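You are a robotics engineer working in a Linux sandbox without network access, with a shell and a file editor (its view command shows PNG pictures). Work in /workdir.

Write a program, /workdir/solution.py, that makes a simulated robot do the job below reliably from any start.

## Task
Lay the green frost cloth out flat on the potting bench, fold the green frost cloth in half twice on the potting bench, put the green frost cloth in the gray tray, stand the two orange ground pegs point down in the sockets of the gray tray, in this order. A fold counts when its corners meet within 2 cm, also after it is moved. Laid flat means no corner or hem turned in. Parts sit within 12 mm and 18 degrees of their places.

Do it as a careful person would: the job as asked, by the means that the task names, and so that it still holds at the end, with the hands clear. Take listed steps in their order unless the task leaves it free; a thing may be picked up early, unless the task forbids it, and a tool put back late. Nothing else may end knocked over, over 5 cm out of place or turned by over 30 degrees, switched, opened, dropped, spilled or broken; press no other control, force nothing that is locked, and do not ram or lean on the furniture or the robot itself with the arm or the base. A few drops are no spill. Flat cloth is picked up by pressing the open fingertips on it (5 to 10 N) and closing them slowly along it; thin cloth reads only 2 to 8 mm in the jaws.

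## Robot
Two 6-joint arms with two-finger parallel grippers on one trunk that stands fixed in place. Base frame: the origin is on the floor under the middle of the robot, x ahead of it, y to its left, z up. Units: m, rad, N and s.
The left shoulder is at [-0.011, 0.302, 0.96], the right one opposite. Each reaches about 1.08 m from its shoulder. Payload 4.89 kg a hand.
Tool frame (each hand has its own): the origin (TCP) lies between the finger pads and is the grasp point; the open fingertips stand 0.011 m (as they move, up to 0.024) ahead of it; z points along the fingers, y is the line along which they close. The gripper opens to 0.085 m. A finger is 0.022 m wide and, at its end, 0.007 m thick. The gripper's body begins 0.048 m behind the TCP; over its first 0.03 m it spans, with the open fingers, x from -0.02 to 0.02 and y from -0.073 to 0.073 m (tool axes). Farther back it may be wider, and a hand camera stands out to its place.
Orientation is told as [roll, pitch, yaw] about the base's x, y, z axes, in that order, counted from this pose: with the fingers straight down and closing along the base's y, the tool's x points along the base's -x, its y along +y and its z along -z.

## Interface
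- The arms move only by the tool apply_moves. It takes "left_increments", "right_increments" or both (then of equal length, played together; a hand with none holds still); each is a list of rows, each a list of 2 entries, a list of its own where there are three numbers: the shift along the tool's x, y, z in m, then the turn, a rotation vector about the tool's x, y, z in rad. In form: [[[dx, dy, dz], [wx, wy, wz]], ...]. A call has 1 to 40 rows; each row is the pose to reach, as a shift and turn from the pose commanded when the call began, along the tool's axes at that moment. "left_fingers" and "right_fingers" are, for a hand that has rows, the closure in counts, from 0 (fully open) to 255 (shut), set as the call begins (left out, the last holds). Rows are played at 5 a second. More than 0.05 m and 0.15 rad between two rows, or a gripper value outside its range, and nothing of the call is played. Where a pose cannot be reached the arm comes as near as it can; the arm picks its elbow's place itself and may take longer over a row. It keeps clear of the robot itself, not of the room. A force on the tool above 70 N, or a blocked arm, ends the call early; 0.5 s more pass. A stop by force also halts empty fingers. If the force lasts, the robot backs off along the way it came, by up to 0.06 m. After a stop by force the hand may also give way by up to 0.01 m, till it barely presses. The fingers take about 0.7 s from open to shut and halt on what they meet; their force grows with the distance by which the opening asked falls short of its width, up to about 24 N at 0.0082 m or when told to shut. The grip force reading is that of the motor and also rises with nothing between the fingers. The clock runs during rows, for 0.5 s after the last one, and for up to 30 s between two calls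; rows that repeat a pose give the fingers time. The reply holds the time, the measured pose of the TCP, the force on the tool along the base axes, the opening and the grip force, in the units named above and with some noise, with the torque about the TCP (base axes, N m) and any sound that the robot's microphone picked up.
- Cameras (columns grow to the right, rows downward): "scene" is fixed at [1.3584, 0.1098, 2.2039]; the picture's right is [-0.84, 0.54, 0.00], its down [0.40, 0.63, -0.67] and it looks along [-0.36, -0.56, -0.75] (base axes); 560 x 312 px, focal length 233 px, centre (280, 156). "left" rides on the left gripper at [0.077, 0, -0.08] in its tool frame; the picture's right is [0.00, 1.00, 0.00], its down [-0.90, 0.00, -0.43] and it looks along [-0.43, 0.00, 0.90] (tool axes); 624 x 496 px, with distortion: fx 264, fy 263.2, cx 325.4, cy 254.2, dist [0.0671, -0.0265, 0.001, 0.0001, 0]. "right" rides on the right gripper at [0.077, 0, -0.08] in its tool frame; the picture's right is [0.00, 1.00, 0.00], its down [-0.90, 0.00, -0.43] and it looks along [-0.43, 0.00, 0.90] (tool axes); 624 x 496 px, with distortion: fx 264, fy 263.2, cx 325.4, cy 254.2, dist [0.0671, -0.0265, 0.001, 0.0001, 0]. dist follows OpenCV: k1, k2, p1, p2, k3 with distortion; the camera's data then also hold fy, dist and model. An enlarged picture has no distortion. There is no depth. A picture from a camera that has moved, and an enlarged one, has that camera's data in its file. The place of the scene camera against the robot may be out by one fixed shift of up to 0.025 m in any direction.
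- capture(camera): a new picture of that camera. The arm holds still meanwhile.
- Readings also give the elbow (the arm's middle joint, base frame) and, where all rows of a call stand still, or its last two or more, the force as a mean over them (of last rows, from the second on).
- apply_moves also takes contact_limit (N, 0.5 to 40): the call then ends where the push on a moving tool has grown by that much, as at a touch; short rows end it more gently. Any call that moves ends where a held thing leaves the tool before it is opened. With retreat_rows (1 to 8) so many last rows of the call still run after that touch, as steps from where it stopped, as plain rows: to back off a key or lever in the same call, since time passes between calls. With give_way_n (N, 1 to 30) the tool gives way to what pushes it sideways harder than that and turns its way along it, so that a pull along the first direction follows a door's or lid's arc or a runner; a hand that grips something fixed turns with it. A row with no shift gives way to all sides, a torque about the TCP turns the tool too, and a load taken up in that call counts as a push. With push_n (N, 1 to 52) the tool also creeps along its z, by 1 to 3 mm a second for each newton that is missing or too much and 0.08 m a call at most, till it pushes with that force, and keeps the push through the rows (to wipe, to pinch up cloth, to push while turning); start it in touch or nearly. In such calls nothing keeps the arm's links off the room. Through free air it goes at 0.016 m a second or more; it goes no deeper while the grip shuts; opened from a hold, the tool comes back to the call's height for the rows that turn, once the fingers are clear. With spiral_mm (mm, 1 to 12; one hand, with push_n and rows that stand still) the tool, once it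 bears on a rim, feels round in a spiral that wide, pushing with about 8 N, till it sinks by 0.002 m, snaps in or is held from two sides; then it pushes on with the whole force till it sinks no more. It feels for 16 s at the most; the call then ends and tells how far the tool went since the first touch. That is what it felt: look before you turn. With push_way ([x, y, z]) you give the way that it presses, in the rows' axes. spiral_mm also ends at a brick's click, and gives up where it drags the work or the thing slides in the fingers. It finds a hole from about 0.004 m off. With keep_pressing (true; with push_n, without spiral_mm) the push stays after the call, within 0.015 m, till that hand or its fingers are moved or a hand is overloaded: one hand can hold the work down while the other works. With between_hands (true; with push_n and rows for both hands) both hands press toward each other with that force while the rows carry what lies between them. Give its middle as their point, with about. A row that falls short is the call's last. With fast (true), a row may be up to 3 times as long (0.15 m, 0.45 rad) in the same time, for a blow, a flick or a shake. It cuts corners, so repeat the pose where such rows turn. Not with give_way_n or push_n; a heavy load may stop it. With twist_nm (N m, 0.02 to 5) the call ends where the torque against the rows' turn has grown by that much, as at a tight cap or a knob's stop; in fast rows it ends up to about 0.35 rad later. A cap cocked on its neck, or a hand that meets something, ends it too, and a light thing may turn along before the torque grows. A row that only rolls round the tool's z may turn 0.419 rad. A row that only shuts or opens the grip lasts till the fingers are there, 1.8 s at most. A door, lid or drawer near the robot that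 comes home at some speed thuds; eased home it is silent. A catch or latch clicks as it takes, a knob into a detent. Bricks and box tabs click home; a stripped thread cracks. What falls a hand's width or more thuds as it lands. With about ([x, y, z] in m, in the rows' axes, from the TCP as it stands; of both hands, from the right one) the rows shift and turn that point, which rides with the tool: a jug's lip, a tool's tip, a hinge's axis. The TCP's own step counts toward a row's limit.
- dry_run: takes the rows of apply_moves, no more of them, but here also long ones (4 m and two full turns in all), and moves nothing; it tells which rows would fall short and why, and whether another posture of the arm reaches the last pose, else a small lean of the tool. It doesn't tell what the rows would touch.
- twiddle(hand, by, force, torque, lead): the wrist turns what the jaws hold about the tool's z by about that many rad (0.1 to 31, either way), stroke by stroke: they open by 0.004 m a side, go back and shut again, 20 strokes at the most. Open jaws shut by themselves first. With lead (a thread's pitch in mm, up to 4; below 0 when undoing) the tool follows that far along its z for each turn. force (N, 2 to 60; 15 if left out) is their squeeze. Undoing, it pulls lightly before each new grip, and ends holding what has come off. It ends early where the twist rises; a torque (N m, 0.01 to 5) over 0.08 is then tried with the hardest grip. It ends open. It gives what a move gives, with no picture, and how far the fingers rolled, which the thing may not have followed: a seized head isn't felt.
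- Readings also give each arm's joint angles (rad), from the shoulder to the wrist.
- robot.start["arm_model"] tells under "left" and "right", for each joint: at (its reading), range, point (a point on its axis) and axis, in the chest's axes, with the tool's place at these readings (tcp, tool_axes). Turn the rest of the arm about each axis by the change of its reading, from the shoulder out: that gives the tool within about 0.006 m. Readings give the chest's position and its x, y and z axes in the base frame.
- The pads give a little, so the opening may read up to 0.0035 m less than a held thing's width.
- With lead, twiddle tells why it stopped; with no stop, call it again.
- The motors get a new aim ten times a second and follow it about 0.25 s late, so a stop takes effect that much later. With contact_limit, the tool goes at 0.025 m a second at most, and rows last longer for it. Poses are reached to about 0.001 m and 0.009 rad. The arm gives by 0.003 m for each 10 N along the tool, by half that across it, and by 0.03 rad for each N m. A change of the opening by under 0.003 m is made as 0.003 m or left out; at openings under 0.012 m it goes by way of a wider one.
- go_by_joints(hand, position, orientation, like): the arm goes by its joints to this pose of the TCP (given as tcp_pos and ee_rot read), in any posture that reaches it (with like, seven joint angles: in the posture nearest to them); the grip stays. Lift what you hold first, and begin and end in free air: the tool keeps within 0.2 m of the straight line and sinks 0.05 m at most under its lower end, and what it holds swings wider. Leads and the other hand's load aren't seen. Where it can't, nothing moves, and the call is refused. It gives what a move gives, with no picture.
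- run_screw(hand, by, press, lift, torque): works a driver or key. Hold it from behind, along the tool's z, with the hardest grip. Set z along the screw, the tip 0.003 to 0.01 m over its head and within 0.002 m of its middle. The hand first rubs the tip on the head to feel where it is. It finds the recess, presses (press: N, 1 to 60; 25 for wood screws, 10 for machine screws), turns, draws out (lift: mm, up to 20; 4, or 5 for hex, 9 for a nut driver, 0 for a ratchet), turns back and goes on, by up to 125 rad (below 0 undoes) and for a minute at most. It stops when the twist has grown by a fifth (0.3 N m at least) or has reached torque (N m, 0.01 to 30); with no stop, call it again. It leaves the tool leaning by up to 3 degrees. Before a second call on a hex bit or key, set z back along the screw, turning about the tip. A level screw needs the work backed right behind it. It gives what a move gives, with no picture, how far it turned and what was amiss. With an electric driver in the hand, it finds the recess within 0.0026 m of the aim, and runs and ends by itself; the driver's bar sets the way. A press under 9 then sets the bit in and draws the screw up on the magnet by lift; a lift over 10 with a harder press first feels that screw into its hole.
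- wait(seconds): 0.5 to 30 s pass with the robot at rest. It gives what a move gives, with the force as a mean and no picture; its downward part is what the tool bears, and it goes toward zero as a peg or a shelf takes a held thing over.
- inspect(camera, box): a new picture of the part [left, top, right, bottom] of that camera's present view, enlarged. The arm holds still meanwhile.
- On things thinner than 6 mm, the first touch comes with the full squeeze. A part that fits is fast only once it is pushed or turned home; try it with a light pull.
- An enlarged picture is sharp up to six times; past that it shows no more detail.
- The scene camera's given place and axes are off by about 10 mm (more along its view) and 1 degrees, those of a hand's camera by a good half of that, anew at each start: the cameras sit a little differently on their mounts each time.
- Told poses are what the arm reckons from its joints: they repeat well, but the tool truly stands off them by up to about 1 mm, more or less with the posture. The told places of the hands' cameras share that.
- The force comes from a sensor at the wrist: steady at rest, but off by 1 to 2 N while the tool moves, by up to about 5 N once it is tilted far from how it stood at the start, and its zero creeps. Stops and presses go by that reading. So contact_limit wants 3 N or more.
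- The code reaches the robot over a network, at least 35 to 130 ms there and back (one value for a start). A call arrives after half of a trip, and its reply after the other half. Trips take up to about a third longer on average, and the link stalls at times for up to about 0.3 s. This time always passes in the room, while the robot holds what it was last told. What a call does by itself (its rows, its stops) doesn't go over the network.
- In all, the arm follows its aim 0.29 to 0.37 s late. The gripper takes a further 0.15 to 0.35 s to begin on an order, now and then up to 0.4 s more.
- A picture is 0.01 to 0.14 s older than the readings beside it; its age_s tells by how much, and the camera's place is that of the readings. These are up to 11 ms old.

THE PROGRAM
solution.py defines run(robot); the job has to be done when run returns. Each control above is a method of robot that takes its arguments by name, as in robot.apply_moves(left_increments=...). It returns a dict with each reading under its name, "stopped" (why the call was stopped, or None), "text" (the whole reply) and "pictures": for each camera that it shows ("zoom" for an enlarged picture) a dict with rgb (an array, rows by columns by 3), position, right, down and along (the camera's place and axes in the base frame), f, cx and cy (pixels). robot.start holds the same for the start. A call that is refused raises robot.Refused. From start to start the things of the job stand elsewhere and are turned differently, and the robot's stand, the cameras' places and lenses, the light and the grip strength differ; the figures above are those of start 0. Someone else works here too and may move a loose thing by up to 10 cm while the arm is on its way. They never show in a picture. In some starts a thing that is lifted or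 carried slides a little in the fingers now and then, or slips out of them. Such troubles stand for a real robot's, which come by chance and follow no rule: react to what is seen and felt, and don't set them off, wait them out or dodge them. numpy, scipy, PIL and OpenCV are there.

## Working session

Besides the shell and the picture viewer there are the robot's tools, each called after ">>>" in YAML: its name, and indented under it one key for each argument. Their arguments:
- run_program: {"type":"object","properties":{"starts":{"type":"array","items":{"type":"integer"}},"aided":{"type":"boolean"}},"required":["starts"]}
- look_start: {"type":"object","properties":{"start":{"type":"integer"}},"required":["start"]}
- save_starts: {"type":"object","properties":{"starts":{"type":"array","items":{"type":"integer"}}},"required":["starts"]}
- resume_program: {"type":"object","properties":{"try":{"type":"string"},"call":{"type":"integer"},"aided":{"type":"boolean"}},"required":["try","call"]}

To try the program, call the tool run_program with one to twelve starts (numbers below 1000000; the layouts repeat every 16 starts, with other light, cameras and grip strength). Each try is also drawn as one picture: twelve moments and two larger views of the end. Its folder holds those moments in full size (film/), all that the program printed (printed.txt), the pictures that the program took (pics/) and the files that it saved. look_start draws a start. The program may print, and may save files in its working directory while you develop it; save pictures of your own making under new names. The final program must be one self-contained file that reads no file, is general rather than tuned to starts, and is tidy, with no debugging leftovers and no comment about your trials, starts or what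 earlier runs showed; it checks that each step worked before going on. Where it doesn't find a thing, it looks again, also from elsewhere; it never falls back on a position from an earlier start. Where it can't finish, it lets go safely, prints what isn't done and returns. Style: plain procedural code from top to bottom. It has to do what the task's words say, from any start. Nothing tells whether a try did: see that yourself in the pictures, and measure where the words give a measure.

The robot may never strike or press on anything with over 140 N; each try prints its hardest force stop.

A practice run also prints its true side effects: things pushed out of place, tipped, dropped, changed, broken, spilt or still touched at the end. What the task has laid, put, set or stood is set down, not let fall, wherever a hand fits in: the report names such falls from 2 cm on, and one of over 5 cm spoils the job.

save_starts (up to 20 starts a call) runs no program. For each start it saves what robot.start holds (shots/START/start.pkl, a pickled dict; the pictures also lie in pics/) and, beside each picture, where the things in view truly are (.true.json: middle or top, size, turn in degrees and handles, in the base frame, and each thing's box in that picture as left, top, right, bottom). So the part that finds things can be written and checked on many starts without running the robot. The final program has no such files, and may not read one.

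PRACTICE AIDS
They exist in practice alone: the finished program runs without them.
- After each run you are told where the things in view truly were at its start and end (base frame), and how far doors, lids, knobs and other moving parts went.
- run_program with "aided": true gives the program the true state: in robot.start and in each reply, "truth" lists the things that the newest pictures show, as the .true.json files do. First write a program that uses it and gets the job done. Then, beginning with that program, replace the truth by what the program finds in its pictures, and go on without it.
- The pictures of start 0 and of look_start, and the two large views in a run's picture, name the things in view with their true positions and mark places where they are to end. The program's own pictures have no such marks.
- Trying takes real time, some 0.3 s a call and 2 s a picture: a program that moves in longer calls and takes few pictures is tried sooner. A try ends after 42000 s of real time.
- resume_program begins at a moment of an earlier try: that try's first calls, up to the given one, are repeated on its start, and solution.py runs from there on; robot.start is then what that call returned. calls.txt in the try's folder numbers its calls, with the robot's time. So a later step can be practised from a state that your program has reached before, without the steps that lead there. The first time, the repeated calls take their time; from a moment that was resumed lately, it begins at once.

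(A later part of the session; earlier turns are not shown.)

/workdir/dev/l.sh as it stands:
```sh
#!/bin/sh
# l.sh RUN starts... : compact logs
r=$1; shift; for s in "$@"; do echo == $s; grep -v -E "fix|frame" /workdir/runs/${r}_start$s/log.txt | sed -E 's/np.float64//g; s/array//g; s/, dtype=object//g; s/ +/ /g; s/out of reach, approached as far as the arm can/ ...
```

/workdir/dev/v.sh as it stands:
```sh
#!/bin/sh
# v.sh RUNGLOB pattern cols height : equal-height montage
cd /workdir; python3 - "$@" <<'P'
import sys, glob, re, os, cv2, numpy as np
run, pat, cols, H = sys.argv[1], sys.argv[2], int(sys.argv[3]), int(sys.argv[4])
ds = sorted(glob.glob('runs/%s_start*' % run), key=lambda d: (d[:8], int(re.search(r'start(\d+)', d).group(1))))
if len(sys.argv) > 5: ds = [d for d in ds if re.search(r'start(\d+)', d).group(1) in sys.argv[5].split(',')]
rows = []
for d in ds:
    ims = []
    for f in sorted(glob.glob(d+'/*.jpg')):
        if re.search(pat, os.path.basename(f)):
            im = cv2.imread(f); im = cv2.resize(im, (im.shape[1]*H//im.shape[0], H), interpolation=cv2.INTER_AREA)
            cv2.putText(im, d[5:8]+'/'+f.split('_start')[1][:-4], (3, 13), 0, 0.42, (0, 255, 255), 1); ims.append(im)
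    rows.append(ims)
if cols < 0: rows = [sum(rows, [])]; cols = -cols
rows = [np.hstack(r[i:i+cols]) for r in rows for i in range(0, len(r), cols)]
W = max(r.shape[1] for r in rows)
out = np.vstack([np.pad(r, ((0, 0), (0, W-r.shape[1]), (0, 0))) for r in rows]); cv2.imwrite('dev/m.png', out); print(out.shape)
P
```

```bash
cd /workdir; X="over open|hang open|away open" W=150 dev/l.sh 053 0 1 2 3 5 9 11 14
```

```text
== 0
 5 area 0.195 hems 0 [([-97,-580],0.2),([-36,-479],-0.6)]
 13 pinch right z 0.0231 F 2 5 0.0024 k2 62
 32 tail (([-0.213,-0.225]),(0.6)) k2 81
 41 pinch left z 0.0263 F 1 4 0.0 k0 42
 49 pinch left z 0.0249 F 2 4 0.002 k0 27
 66 span 0.518 [(0.002,'k0 28',-3),(0.0024,'k2 80',-1)] [0.4,3.3,-0.4]
 79 tips []
 100 area 0.182 hems 0 [([-238,-249],-2.0),([-309,-333],-1.9)]
 109 pinch right z 0.0278 F -0 -0 0.0031 k3 68
 125 tail (([-0.204,-0.153]),(-0.5)) k1 105
 134 pinch left z 0.0315 F -0 3 0.0014 k3 23
 147 STOP stopped in row 37 (left hand): the held thing left the tool; the commanded pose is now the measured one
 147 span 0.472 [(0.0,'k1 507',-4),(0.0027,'k1 105',0)] [-0.3,0.3,-1.0]
 169 tail None k1 104
 192 tail (([-0.065,-0.206]),(-3.1)) k1 104
 196 no stance left None
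 206 area 0.364 hems 0 [([-37,-531],-1.5),([-210,-201],-1.0),([-141,-431],-0.5),([-102,-514],-2.1)]
 215 pinch right z 0.0233 F 1 4 0.0027 k2 92
 235 tail (([-0.207,-0.294]),(0.4)) k2 105
 243 pinch left z 0.0257 F 1 3 0.002 k0 38
 260 span 0.499 [(0.002,'k0 42',-3),(0.0027,'k2 100',0)] [-0.3,2.1,-0.5]
 274 tips [(([-0.036,-0.372]),(-3.4))]
 284 pinch right z 0.0231 F 0 4 0.002 k1 35
 295 span 0.323 [(0.0017,'k0 38',-165),(0.002,'k1 38',-96)] [-1.7,-0.8,-0.3]
 314 area 0.412 hems 0 [([-1,-573],1.1),([-34,-219],-2.0),([-208,-585],0.7)]
 314 UNFINISHED slow
== 1
 4 area 0.271 hems 0 [([48,-478],0.9),([-161,-338],-1.9),([-228,-446],-2.3),([-159,-546],-2.4),([-114,-646],-1.6)]
 13 pinch right z 0.0222 F 1 4 0.0021 k3 23
 35 tail (([-0.232,-0.251]),(0.1)) k3 24
 43 pinch left z 0.0262 F 1 3 0.0021 k1 28
 60 span 0.574 [(0.0021,'k1 31',-3),(0.0021,'k3 24',0)] [2.0,1.1,-0.5]
 73 tips []
 91 area 0.148 hems 0 [([-73,-111],-1.0)]
 101 pinch right z 0.0287 F 3 6 0.0027 k1 28
 116 tail (([-0.159,-0.296]),(1.3)) k1 25
 125 pinch left z 0.0245 F 1 3 0.0008 k0 42
 128 STOP stopped in row 10 (left hand): the held thing left the tool; the commanded pose is now the measured one
 146 tail (([-0.18 ,-0.284]),(0.4)) k1 24
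 155 pinch left z 0.0254 F 2 5 0.0021 k0 32
 168 span 0.310 [(0.0021,'k0 34',-2),(0.0027,'k1 24',0)] [1.7,1.3,-0.8]
 182 tips [(([-0.052,-0.5 ]),(-3.0)),(([-0.048,-0.466]),(-3.1))]
 190 pinch right z 0.0221 F 1 5 0.0021 k3 37
 202 span 0.391 [(0.0023,'k0 36',-167),(0.0021,'k3 39',-90)] [-1.2,0.4,-1.3]
 220 area 0.418 hems 0 [([-53,-616],1.3),([-217,-597],0.1)]
 229 pinch right z 0.0225 F 2 6 0.0 k3 72
 237 pinch right z 0.0211 F 0 4 0.0107 k3 59
 256 tail (([-0.209,-0.285]),(-0.4)) k2 178
 265 pinch left z 0.0259 F 1 4 0.0 k0 43
 273 pinch left z 0.0245 F 1 4 0.0021 k0 25
 289 span 0.477 [(0.0021,'k0 24',-3),(0.0115,'k3 167',0)] [2.6,2.1,-0.7]
 303 tips [(([-0.037,-0.321]),(-3.5))]
 312 pinch right z 0.0223 F 1 5 0.0021 k1 38
 322 span 0.288 [(0.0021,'k0 24',-167),(0.0021,'k1 39',-90)] [-2.2,-0.4,-0.7]
 340 area 0.415 hems 1 [([-39,-527],-0.2),([-8,-164],-1.3),([-204,-538],-0.6)]
 340 UNFINISHED slow
== 2
 5 area 0.206 hems 0 [([-135,-602],0.8),([-49,-426],-0.2)]
 13 pinch right z 0.0234 F 1 5 0.0019 k2 64
 32 tail (([-0.162,-0.163]),(0.6)) k2 70
 40 pinch left z 0.0243 F 1 4 0.0017 k0 24
 53 span 0.511 [(0.0017,'k0 25',0),(0.0019,'k2 77',0)] [0.0,1.8,-0.6]
 65 tips [(([-0.013,-0.385]),(-0.0))]
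 74 pinch right z 0.0233 F 2 4 0.0019 k1 24
 84 span 0.344 [(0.0017,'k0 24',-161),(0.0019,'k1 24',-90)] [-2.4,3.1,-3.5]
 102 area 0.676 hems 1 [([74,-588],-0.3),([-201,-190],0.3),([-246,-560],1.3)]
 110 pinch right z 0.0232 F 1 5 0.0012 k2 23
 120 pinch left z 0.0240 F 1 5 0.0017 k3 13
 123 STOP stopped in row 9 (right hand): the held thing left the tool; the commanded pose is now the measured one
 144 area 0.215 hems 0 [([-145,-442],-2.5),([22,-238],-2.3),([-256,-391],-1.8)]
 156 pinch right z 0.0233 F 1 4 0.0029 k3 28
 176 tail (([-0.183,-0.291]),(-0.7)) k3 30
 186 pinch left z 0.0243 F 1 4 0.0017 k1 19
 203 span 0.561 [(0.0017,'k1 20',0),(0.0029,'k3 29',0)] [-0.4,1.8,-0.7]
 216 tips [(([-0.065,-0.505]),(0.7)),(([-0.133,-0.398]),(-1.8))]
 225 pinch right z 0.0231 F 0 4 0.0017 k2 20
 236 span 0.409 [(0.0017,'k1 22',-162),(0.0017,'k2 19',-90)] [-2.2,2.7,-4.4]
 253 area 0.914 hems 2 [([140,-598],0.6),([-205,-140],0.3),([-230,-591],1.0)]
 263 area 0.947 hems 2 [([147,-614],0.4),([-239,-185],0.2),([-226,-641],1.0)]
 263 UNFINISHED slow
== 3
 5 area 0.222 hems 0 [([-115,-256],-0.9),([-126,-466],-2.3),([-70,-581],-0.9)]
 18 pinch right z 0.0233 F 0 4 0.0032 k0 42
 35 tail (([-0.203,-0.215]),(-3.3)) k0 33
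 43 pinch left z 0.0238 F 1 5 0.0016 k2 17
 56 span 0.474 [(0.0016,'k2 16',0),(0.0032,'k0 40',0)] [0.1,3.0,0.1]
 69 tips [(([-0.042,-0.521]),(0.0)),(([-0.067,-0.436]),(-0.5))]
 78 pinch right z 0.0231 F 0 4 0.0026 k3 31
 88 span 0.332 [(0.0016,'k2 18',-162),(0.0026,'k3 31',-90)] [-0.7,2.0,-0.3]
 106 area 0.265 hems 0 [([83,-219],-1.5),([-137,-606],-0.8)]
 115 pinch right z 0.0232 F 3 5 0.0026 k0 40
 137 tail (([-0.236,-0.348]),(-0.8)) k0 45
 150 pinch left z 0.0238 F 1 3 0.0019 k2 14
 167 span 0.529 [(0.0019,'k2 14',0),(0.0026,'k0 45',0)] [0.9,2.3,0.7]
 180 tips []
 200 area 0.215 hems 0 [([10,-236],-1.7),([-244,-401],-0.9)]
 209 pinch right z 0.0234 F 2 6 0.0019 k3 69
 229 tail (([-0.141,-0.194]),(0.2)) k1 114
 238 pinch left z 0.0239 F 1 4 0.0013 k2 26
 250 span 0.461 [(0.0006,'k2 29',0),(0.0019,'k1 115',0)] [0.2,2.7,0.5]
 263 tips [(([-0.082,-0.714]),(0.7)),(([-0.006,-0.3 ]),(-3.2))]
 272 pinch right z 0.0232 F 1 3 0.0026 k3 38
 274 STOP stopped in row 8 (left hand): the held thing left the tool; the commanded pose is now the measured one
 297 tail (([-0.178,-0.361]),(-1.6)) k3 40
 305 pinch left z 0.0239 F 2 4 0.0029 k0 60
 322 span 0.423 [(0.0029,'k1 130',-1),(0.0026,'k3 31',0)] [0.7,2.7,0.2]
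 335 tips [(([ 0.013,-0.346]),(0.2))]
 344 pinch right z 0.0232 F 1 4 0.0013 k0 24
 356 span 0.379 [(0.0029,'k1 121',-162),(0.0013,'k0 29',-90)] [-1.0,1.6,0.8]
 387 area 0.231 hems 0 [([57,-238],-1.3),([-92,-201],-1.9)]
 387 UNFINISHED slow
== 5
 5 area 0.178 hems 0 [([-126,-565],-2.0),([-91,-541],-0.4),([-47,-391],-2.0),([-242,-368],-2.4),([-165,-563],0.2)]
 14 pinch right z 0.0240 F 1 4 0.0028 k2 67
 32 tail (([-0.218,-0.182]),(-1.9)) k2 80
 41 STOP stopped in row 3 (left hand): the held thing left the tool; the commanded pose is now the measured one
 41 pinch left z 0.0240 F 2 4 0.0 k0 43
 51 pinch left z 0.0228 F 1 4 0.002 k0 25
 62 span 0.481 [(0.002,'k0 25',-1),(0.0024,'k2 83',0)] [0.8,1.3,0.2]
 76 tips [(([-0.013,-0.375]),(-0.1))]
 85 pinch right z 0.0235 F 2 3 0.002 k1 25
 96 span 0.342 [(0.002,'k0 25',-162),(0.002,'k1 24',-90)] [2.4,3.4,-1.1]
 114 area 0.632 hems 0 [([64,-579],-2.1),([105,-200],-0.5),([-141,-199],0.4),([-234,-551],1.0)]
 123 STOP stopped in row 3 (right hand): the held thing left the tool; the commanded pose is now the measured one
 123 pinch right z 0.0239 F 1 4 0.0 k2 37
 131 pinch right z 0.0226 F 2 5 0.0016 k2 21
 156 tail (([-0.206,-0.302]),(-0.6)) k2 20
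 165 pinch left z 0.0241 F 1 3 0.0012 k0 24
 185 span 0.596 [(0.0004,'k0 24',0),(0.0016,'k2 19',0)] [0.5,2.4,0.5]
 212 tail (([-0.203,-0.29 ]),(1.2)) k2 19
 221 pinch left z 0.0238 F 0 3 0.0012 k0 24
 232 span 0.411 [(0.0004,'k0 24',-1),(0.0016,'k2 18',0)] [1.3,-0.2,-0.6]
 258 tail (([-0.208,-0.308]),(0.7)) k2 19
 268 pinch left z 0.0241 F 1 4 0.0012 k0 23
 272 STOP stopped in row 9 (left hand): the held thing left the tool; the commanded pose is now the measured one
 298 tail (([-0.209,-0.317]),(1.1)) k2 18
 307 STOP stopped in row 3 (left hand): the held thing left the tool; the commanded pose is now the measured one
 307 pinch left z 0.0240 F 1 4 0.0 k0 38
 316 pinch left z 0.0227 F 0 3 0.0016 k0 24
 336 span 0.588 [(0.0016,'k0 24',0),(0.0016,'k2 18',0)] [1.1,3.2,0.7]
 349 tips [(([-0.106,-0.519]),(-1.1)),(([-0.073,-0.396]),(-0.8))]
 359 pinch right z 0.0235 F 0 4 0.002 k1 23
 370 span 0.318 [(0.0016,'k0 24',-162),(0.002,'k1 23',-90)] [1.5,4.5,-0.9]
 389 area 0.701 hems 0 [([93,-555],1.1),([154,-269],-1.1),([93,-189],-1.8),([-208,-188],-2.3),([-223,-559],1.4)]
 389 UNFINISHED slow
== 9
 4 area 0.211 hems 0 [([-129,-601],-1.9),([-45,-509],-1.8),([-73,-398],-1.7)]
 14 pinch right z 0.0248 F 0 3 0.0022 k3 42
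 32 tail (([-0.199,-0.233]),(-0.8)) k3 62
 42 pinch left z 0.0254 F 1 3 0.0015 k1 17
 62 span 0.540 [(0.0011,'k1 17',-1),(0.0022,'k3 62',0)] [1.2,1.5,-0.3]
 77 tips [(([-0.002,-0.516]),(0.3))]
 87 pinch right z 0.0240 F 0 5 0.0015 k2 18
 98 span 0.433 [(0.0011,'k1 17',-165),(0.0015,'k2 18',-90)] [0.9,1.4,0.9]
 116 area 0.500 hems 1 [([-14,-192],-1.5),([-199,-188],1.0),([-211,-640],0.4)]
 126 pinch right z 0.0241 F 1 5 0.0015 k3 18
 137 pinch left z 0.0243 F 1 3 0.0015 k0 16
 145 span 0.436 [(0.0015,'k0 16',110),(0.0015,'k3 18',-90)] [1.0,1.2,0.5]
 166 area 0.656 hems 1 [([-35,-634],0.1),([-36,-197],-0.7),([-283,-181],-0.6),([-286,-636],-0.5)]
 177 area 0.699 hems 1 [([-40,-637],-0.5),([-2,-190],-0.2),([-287,-170],0.0),([-292,-620],-1.6)]
 188 area 0.744 hems 1 [([3,-634],0.1),([-5,-186],-0.7),([-285,-184],-0.1),([-288,-638],-0.8)]
 198 area 0.776 hems 1 [([1,-635],0.7),([17,-189],-0.9),([-286,-179],-1.0),([-289,-630],-1.8)]
 209 area 0.803 hems 1 [([28,-632],0.9),([15,-186],-0.2),([-286,-188],0.1),([-289,-642],-1.0)]
 220 area 0.828 hems 1 [([28,-634],0.1),([36,-192],-0.3),([-286,-182],0.4),([-288,-635],-0.1)]
 230 area 0.866 hems 1 [([55,-633],0.7),([34,-186],-0.6),([-285,-194],0.8),([-289,-647],-0.9)]
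 241 area 0.884 hems 1 [([56,-633],-0.2),([54,-192],-0.1),([-287,-188],0.1),([-287,-641],0.6)]
 251 area 0.944 hems 1 [([53,-639],0.6),([83,-193],0.0),([-290,-168],0.0),([-291,-621],-2.1)]
 262 area 0.992 hems 1 [([98,-633],1.0),([82,-186],-0.0),([-289,-189],1.0),([-278,-645],-1.8)]
 262 UNFINISHED slow
== 11
 4 area 0.168 hems 0 [([-102,-532],0.8),([-38,-490],0.0),([-68,-310],-0.9),([-209,-282],-2.1),([-232,-278],-2.0)]
 14 pinch right z 0.0218 F 1 5 0.0015 k2 65
 34 tail (([-0.203,-0.192]),(-1.5)) k2 96
 47 pinch left z 0.0216 F 1 6 0.0022 k0 25
 59 span 0.514 [(0.0019,'k0 24',0),(0.0015,'k2 96',0)] [-0.4,2.5,-0.3]
 73 tips [(([-0.12 ,-0.566]),(-0.3)),(([-0.059,-0.366]),(0.2))]
 82 pinch right z 0.0219 F -0 4 0.0019 k1 24
 93 span 0.314 [(0.0019,'k0 25',-162),(0.0019,'k1 24',-90)] [-1.1,1.1,-2.0]
 112 area 0.715 hems 2 [([110,-185],-0.3),([-224,-183],0.4),([-237,-549],1.3)]
 122 pinch right z 0.0218 F 1 6 0.0 k2 38
 129 STOP stopped in row 1 (right hand): the force on the tool passed its limit at 88 N (the readings are from after the
 129 pinch right z 0.0205 F 2 6 0.0 k2 25
 132 area 0.709 hems 1 [([109,-185],-0.2),([-225,-184],0.5),([-229,-541],-0.4)]
 141 pinch right z 0.0219 F 2 6 0.0015 k2 23
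 152 pinch left z 0.0218 F 1 5 0.0019 k3 23
 160 span 0.365 [(0.0015,'k3 24',90),(0.0011,'k2 23',-90)] [-1.0,0.4,-2.4]
 177 tips [(([ 0.031,-0.523]),(-1.9))]
 187 pinch right z 0.0219 F 2 5 0.0019 k1 23
 198 span 0.577 [(0.0019,'k3 24',-90),(0.0019,'k1 23',-90)] [-1.2,1.3,-2.5]
 217 area 0.339 hems 0 [([48,-725],-0.8),([-54,-280],-2.4),([-147,-441],1.0),([-105,-544],-1.7)]
 227 pinch right z 0.0221 F 1 6 0.0015 k2 21
 246 tail (([-0.202,-0.133]),(-0.2)) k2 21
 255 pinch left z 0.0370 F -4 -4 0.0015 k0 25
 268 span 0.584 [(0.0015,'k0 26',0),(0.0015,'k2 20',0)] [-0.6,2.0,-0.5]
 282 tips [(([-0.09 ,-0.421]),(-2.8))]
 292 pinch right z 0.0218 F 2 4 0.0019 k1 37
 303 span 0.324 [(0.0015,'k0 25',-162),(0.0019,'k1 38',-90)] [-1.5,0.8,-2.3]
 322 area 0.657 hems 0 [([83,-570],-0.4),([-195,-598],0.8)]
 322 UNFINISHED slow
== 14
 5 area 0.156 hems 0 [([-32,-577],-1.9),([10,-390],0.8),([-48,-370],-0.9),([-86,-296],-2.2),([-178,-388],-1.1)]
 15 pinch right z 0.0233 F 1 4 0.0019 k3 67
 35 tail (([-0.211,-0.239]),(0.2)) k3 79
 44 pinch left z 0.0238 F 1 4 0.0019 k1 25
 59 span 0.526 [(0.0019,'k1 25',0),(0.0019,'k3 85',0)] [0.0,3.2,-0.4]
 72 tips [(([-0.011,-0.502]),(0.9))]
 81 pinch right z 0.0236 F 1 4 0.0015 k2 23
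 92 span 0.433 [(0.0019,'k1 24',-162),(0.0015,'k2 22',-90)] [-0.3,1.6,-0.9]
 111 area 0.787 hems 2 [([59,-633],-0.0),([86,-170],-0.8),([-190,-155],0.5),([-240,-603],0.4)]
 120 area 0.781 hems 2 [([62,-650],0.2),([49,-195],-1.4),([-229,-201],0.9),([-237,-655],-0.3)]
 130 pinch right z 0.0232 F 1 5 0.0015 k3 17
 140 pinch left z 0.0238 F 1 5 0.0015 k0 18
 147 span 0.434 [(0.0015,'k0 17',90),(0.0015,'k3 17',-90)] [-0.4,0.8,-0.6]
 168 area 0.981 hems 2 [([153,-633],-0.0),([165,-189],0.2),([-203,-174],-2.2),([-222,-629],0.9)]
 177 pinch right z 0.0235 F 1 5 0.0011 k2 25
 183 STOP stopped in row 25 (right hand): the held thing left the tool; the commanded pose is now the measured one
 189 area 0.186 hems 0 [([-90,-321],-0.3),([-147,-269],-2.3)]
 202 pinch right z 0.0237 F 2 5 0.0007 k0 26
 204 STOP stopped in row 3 (right hand): the held thing left the tool; the commanded pose is now the measured one
 220 SHORT {'right': (([ 0.25,-0.46,0.3 ]),([ 0.29354,-0.46827,0.321 ]))} ['right hand : row 3 (row 3: joint 3 at its end (1 is at the shoulder); shor
 222 SHORT {'right': (([ 0.25,-0.48,0.29]),([ 0.29084034,-0.47952224,0.3096 ]))} ['right hand : row 7 (row 7: joint 3 at its end (1 is at the shoulder
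 224 SHORT {'right': (([ 0.26,-0.49,0.28]),([ 0.2943304 ,-0.49355005,0.3013 ]))} ['right hand : row 4 (row 4: joint 3 at its end (1 is at the shoulder
 225 SHORT {'right': (([ 0.26,-0.5 ,0.27]),([ 0.29772909,-0.50647711,0.2922 ]))} ['right hand : row 3 (row 3: joint 3 at its end (1 is at the shoulder
 229 tail (([-0.261,-0.206]),(0.6)) k0 357
 259 SHORT {'right': (([ 0.24,-0.46,0.33]),([ 0.31639 ,-0.478445,0.3615 ]))} ['right hand : row 1 (row 1: joint 3 at its end (1 is at the shoulder); s
 263 tail (([-0.261,-0.207]),(0.6)) k0 393
 273 area 0.186 hems 0 [([-83,-312],-0.8)]
 273 UNFINISHED slow
```

```bash
cd /workdir; ls runs/053_start0/*.jpg | xargs -n1 basename | tr '\n' ' '; dev/v.sh 053 'over' 8 230 0,1,3,5
```

```text
01_over.jpg 02_close.jpg 03_tail.jpg 04_tail.jpg 05_tail.jpg 06_tail.jpg 07_close.jpg 08_close.jpg 09_hang.jpg 10_over.jpg 11_over.jpg 12_close.jpg 13_tail.jpg 14_tail.jpg 15_close.jpg 16_hang.jpg 17_tail.jpg 18_tail.jpg 19_tail.jpg 20_tail.jpg 21_tail.jpg 22_tail.jpg 23_tail.jpg 24_tail.jpg 25_close.jpg 26_over.jpg 27_close.jpg 28_tail.jpg 29_tail.jpg 30_tail.jpg 31_tail.jpg 32_close.jpg 33_hang.jpg 34_over.jpg 35_close.jpg 36_hang.jpg 37_away.jpg 38_over.jpg (920, 1992, 3)
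```

View /workdir/dev/m.png

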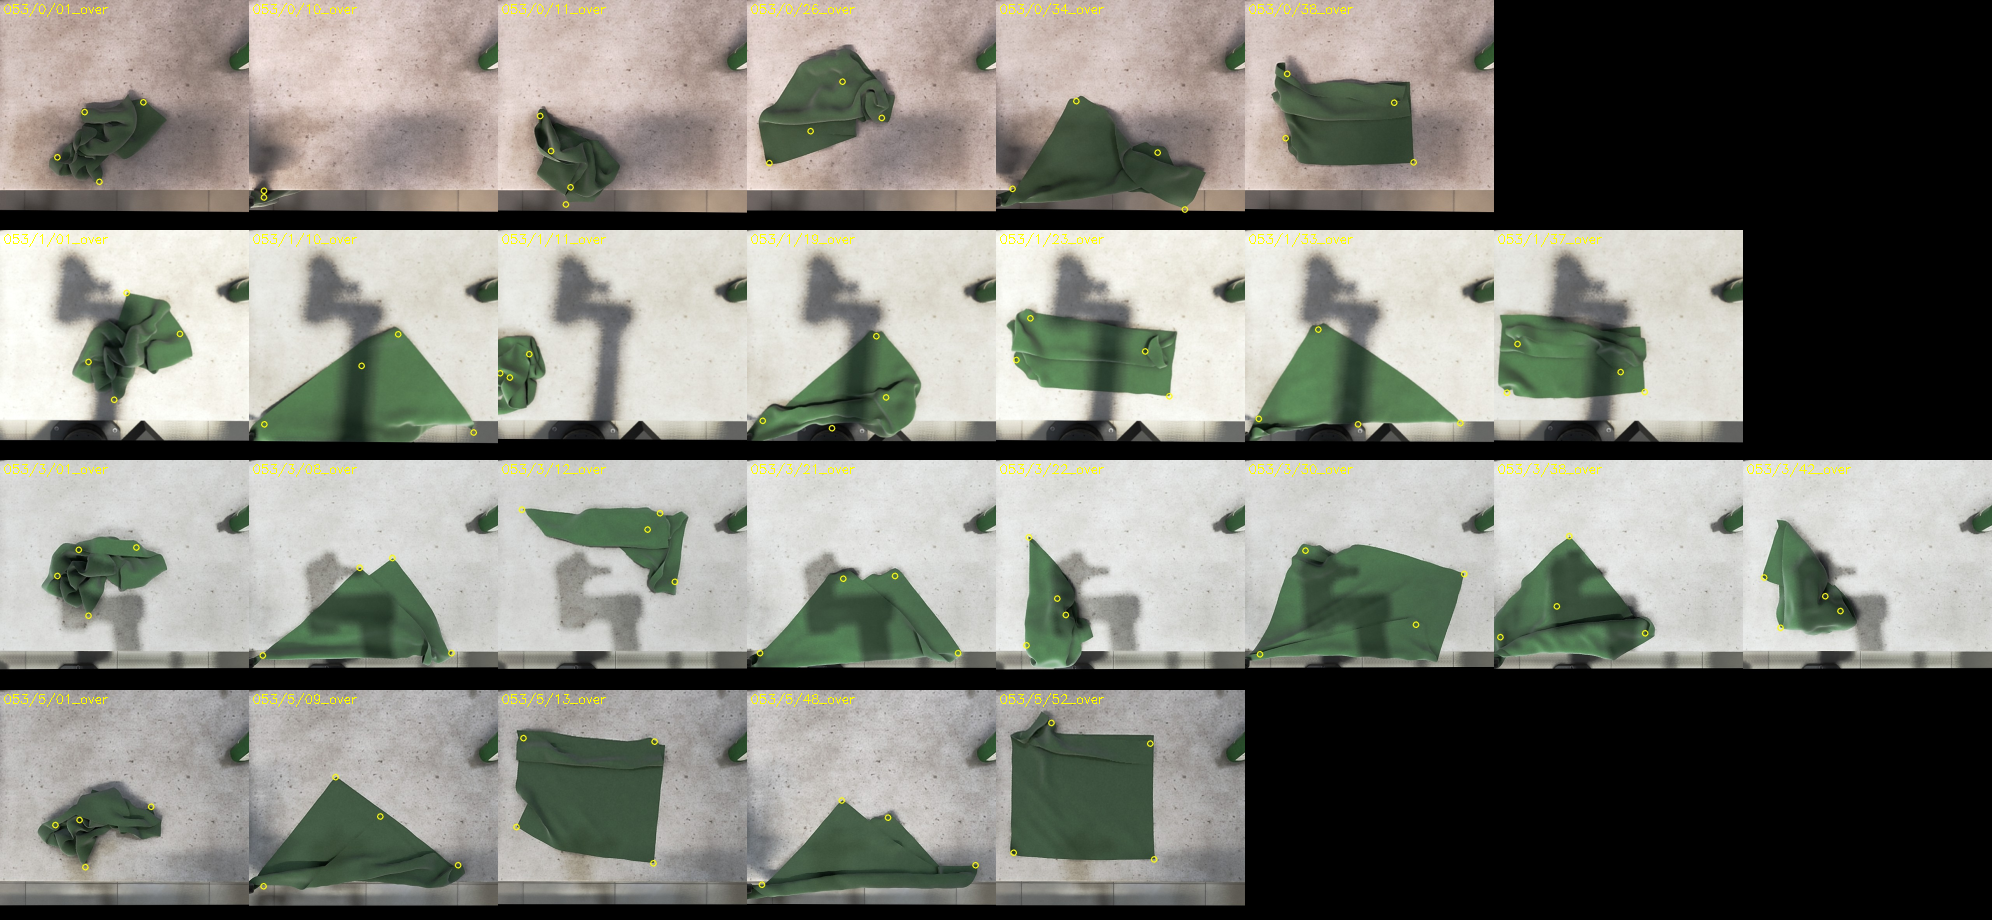

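```bash
cd /workdir; for s in 0 1 2 3 5 9 11 14; do echo == $s; grep -E "span|hang open|tips" runs/053_start$s/log.txt | sed -E 's/np.float64//g; s/array//g; s/ +/ /g; s/, /,/g' | grep -B2 tips | grep -v '^--' | awk '{ if ($2=="span") printf "%s %s | ", $1, $3; else if ($2=="hang") printf "%s | ", $5; else print $3 }' | cut -c1-190; done; dev/v.sh 053 'over' 8 230 2,9,11,14
```

```text
== 0
66 0.518 | [[-176,-206,467],[-188,-411,209],[-129,-739,432],[-181,-571,268]] | []
260 0.499 | [[-151,-211,466],[-128,-407,240],[-206,-675,407],[-196,-578,293]] | [(([-0.036,-0.372]),(-3.4))]
== 1
60 0.574 | [[-202,-445,216],[-165,-200,468],[-141,-524,261],[-171,-774,474]] | []
168 0.310 | [[-157,-211,471],[-188,-511,488],[-174,-505,334],[-144,-490,194]] | [(([-0.052,-0.5
289 0.477 | [[-162,-199,484],[-182,-375,179],[-272,-712,350],[-192,-575,373]] | [(([-0.037,-0.321]),(-3.5))]
== 2
53 0.511 | [[-168,-204,472],[-159,-397,181],[-129,-744,436],[-156,-566,288]] | [(([-0.013,-0.385]),(-0.0))]
203 0.561 | [[-211,-419,266],[-190,-192,492],[-130,-529,240],[-184,-764,474]] | [(([-0.065,-0.505]),(0.7)),(([-0.133,-0.398]),(-1.8))]
== 3
56 0.474 | [[-153,-670,462],[-194,-527,188],[-171,-202,478],[-120,-473,250]] | [(([-0.042,-0.521]),(0.0)),(([-0.067,-0.436]),(-0.5))]
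167 0.529 | [[-163,-731,454],[-183,-550,232],[-166,-197,482],[-178,-427,236]] | []
250 0.461 | [[-126,-731,264],[-179,-618,397],[-167,-211,468],[-183,-317,142]] | [(([-0.082,-0.714]),(0.7)),(([-0.006,-0.3
322 0.423 | [[-168,-380,160],[-222,-225,379],[-193,-349,332],[-160,-619,472]] | [(([
== 5
62 0.481 | [[-174,-206,472],[-183,-393,171],[-123,-705,432],[-135,-510,317]] | [(([-0.013,-0.375]),(-0.1))]
336 0.588 | [[-171,-198,473],[-171,-423,238],[-170,-789,478],[-211,-520,247]] | [(([-0.106,-0.519]),(-1.1)),(([-0.073,-0.396]),(-0.8))]
== 9
62 0.540 | [[-204,-476,241],[-174,-198,476],[-115,-530,220],[-167,-744,435]] | [(([-0.002,-0.516]),(0.3))]
== 11
59 0.514 | [[-164,-204,473],[-173,-382,206],[-168,-771,416],[-145,-584,291]] | [(([-0.12
160 0.365 | [[-154,-174,35],[-176,-535,22],[-170,-570,472],[-170,-201,473]] | [(([
268 0.584 | [[-169,-197,471],[-205,-422,245],[-168,-783,477],[-223,-545,258]] | [(([-0.09
== 14
59 0.526 | [[-217,-466,270],[-170,-202,472],[-134,-506,200],[-222,-686,447]] | [(([-0.011,-0.502]),(0.9))]
(1150, 1992, 3)
```

View /workdir/dev/m.png

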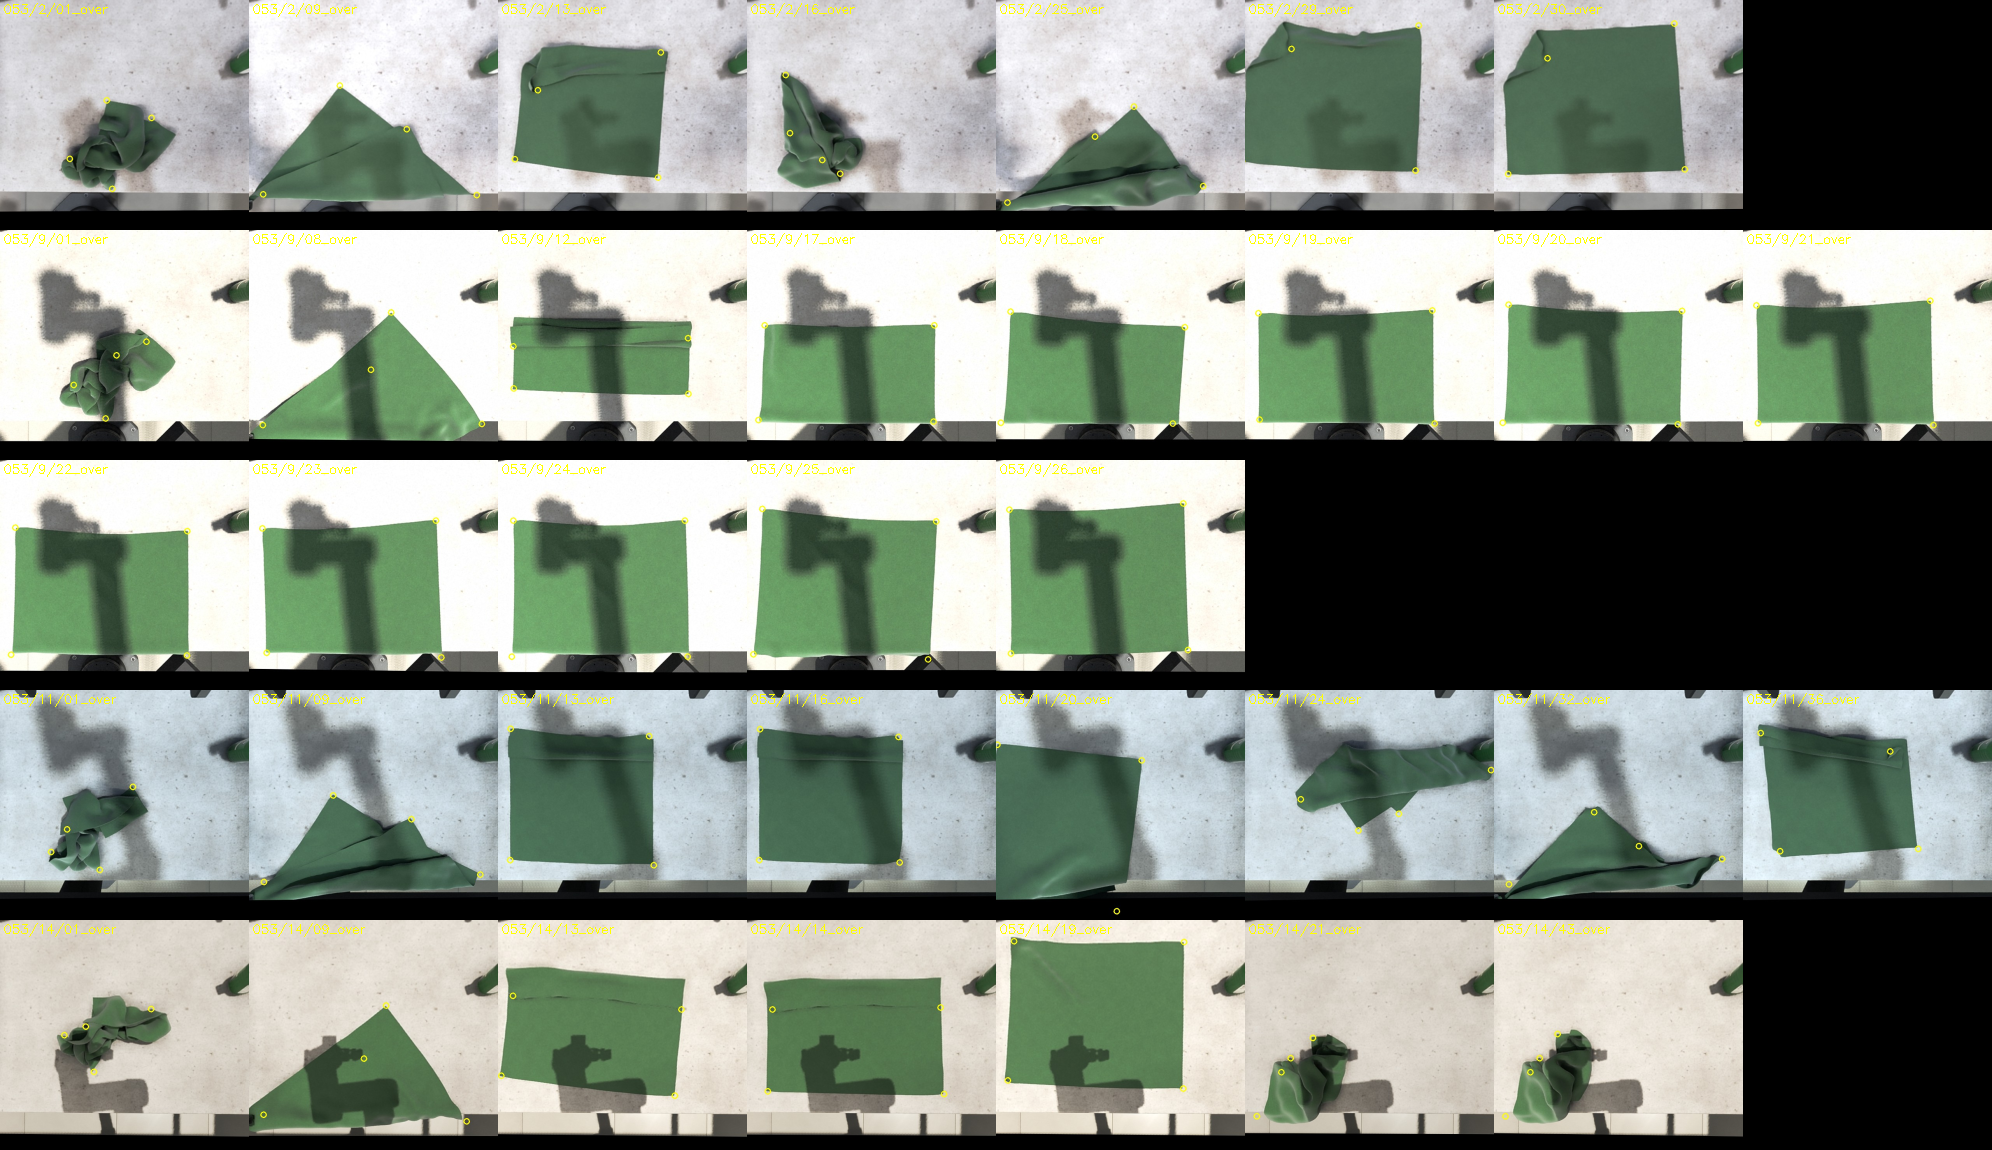

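```bash
cd /workdir; grep -n "" runs/053_start0/calls.txt | sed -n '34,46p' | cut -d: -f2 | tr '\n' ';'; grep -E "^ +(66|79) " runs/053_start0/log.txt | cut -c1-160; grep -E "^ +(1[56][0-9]) " runs/053_start14/log.txt | cut -c1-160; ls runs/053_start0/film | tr '\n' ' '; python3 - <<'E'
import cv2, numpy as np
a=cv2.imread('runs/053_start14/19_over.jpg'); b=cv2.imread('runs/053_start0/09_hang.jpg'); c=cv2.imread('runs/053_start0/10_over.jpg')
a=cv2.resize(a[330:520,0:190],(480,480),interpolation=cv2.INTER_CUBIC)
f=lambda im: cv2.resize(im,(im.shape[1]*480//im.shape[0],480))
cv2.imwrite('dev/m.png',np.hstack([a,f(b),f(c)]))
E
```

```text
34 63.1 s apply_moves;35 65.7 s apply_moves;36 65.7 s inspect;37 68.7 s apply_moves;38 72.5 s apply_moves;39 74.8 s apply_moves;40 76.0 s apply_moves;41 76.9 s apply_moves;42 79.1 s apply_moves;43 79.2 s inspect;44 81.2 s apply_moves;45 86.1 s apply_moves;46 90.6 s apply_moves;   66 span 0.518 [(0.002, 'k0 28', -3), (0.0024, 'k2 80', -1)] [0.4, 3.3, -0.4]
   66 hang open 0.14 [[-176,-206,467],[-188,-411,209],[-129,-739,432],[-181,-571,268]]
   79 over open 0.1 [[-297,-189,57],[-357,-12,-218],[-280,-189,-504],[-343,-48,-343]]
   79 tips []
  157 away open 0.98 [[139,-204,20],[-202,-181,13],[-223,-632,1],[140,-622,20]]
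  168 over open 0.99 [[155,-197,17],[-202,-181,13],[-223,-632,1],[153,-634,2]]
  168 area 0.981 hems 2 [([153, -633], -0.0), ([165, -189], 0.2), ([-203, -174], -2.2), ([-222, -629], 0.9)]
00_0s.png 01_19s.png 02_37s.png 03_63s.png 04_81s.png 05_105s.png 06_130s.png 07_157s.png 08_188s.png 09_233s.png 10_277s.png 11_314s.png 
```

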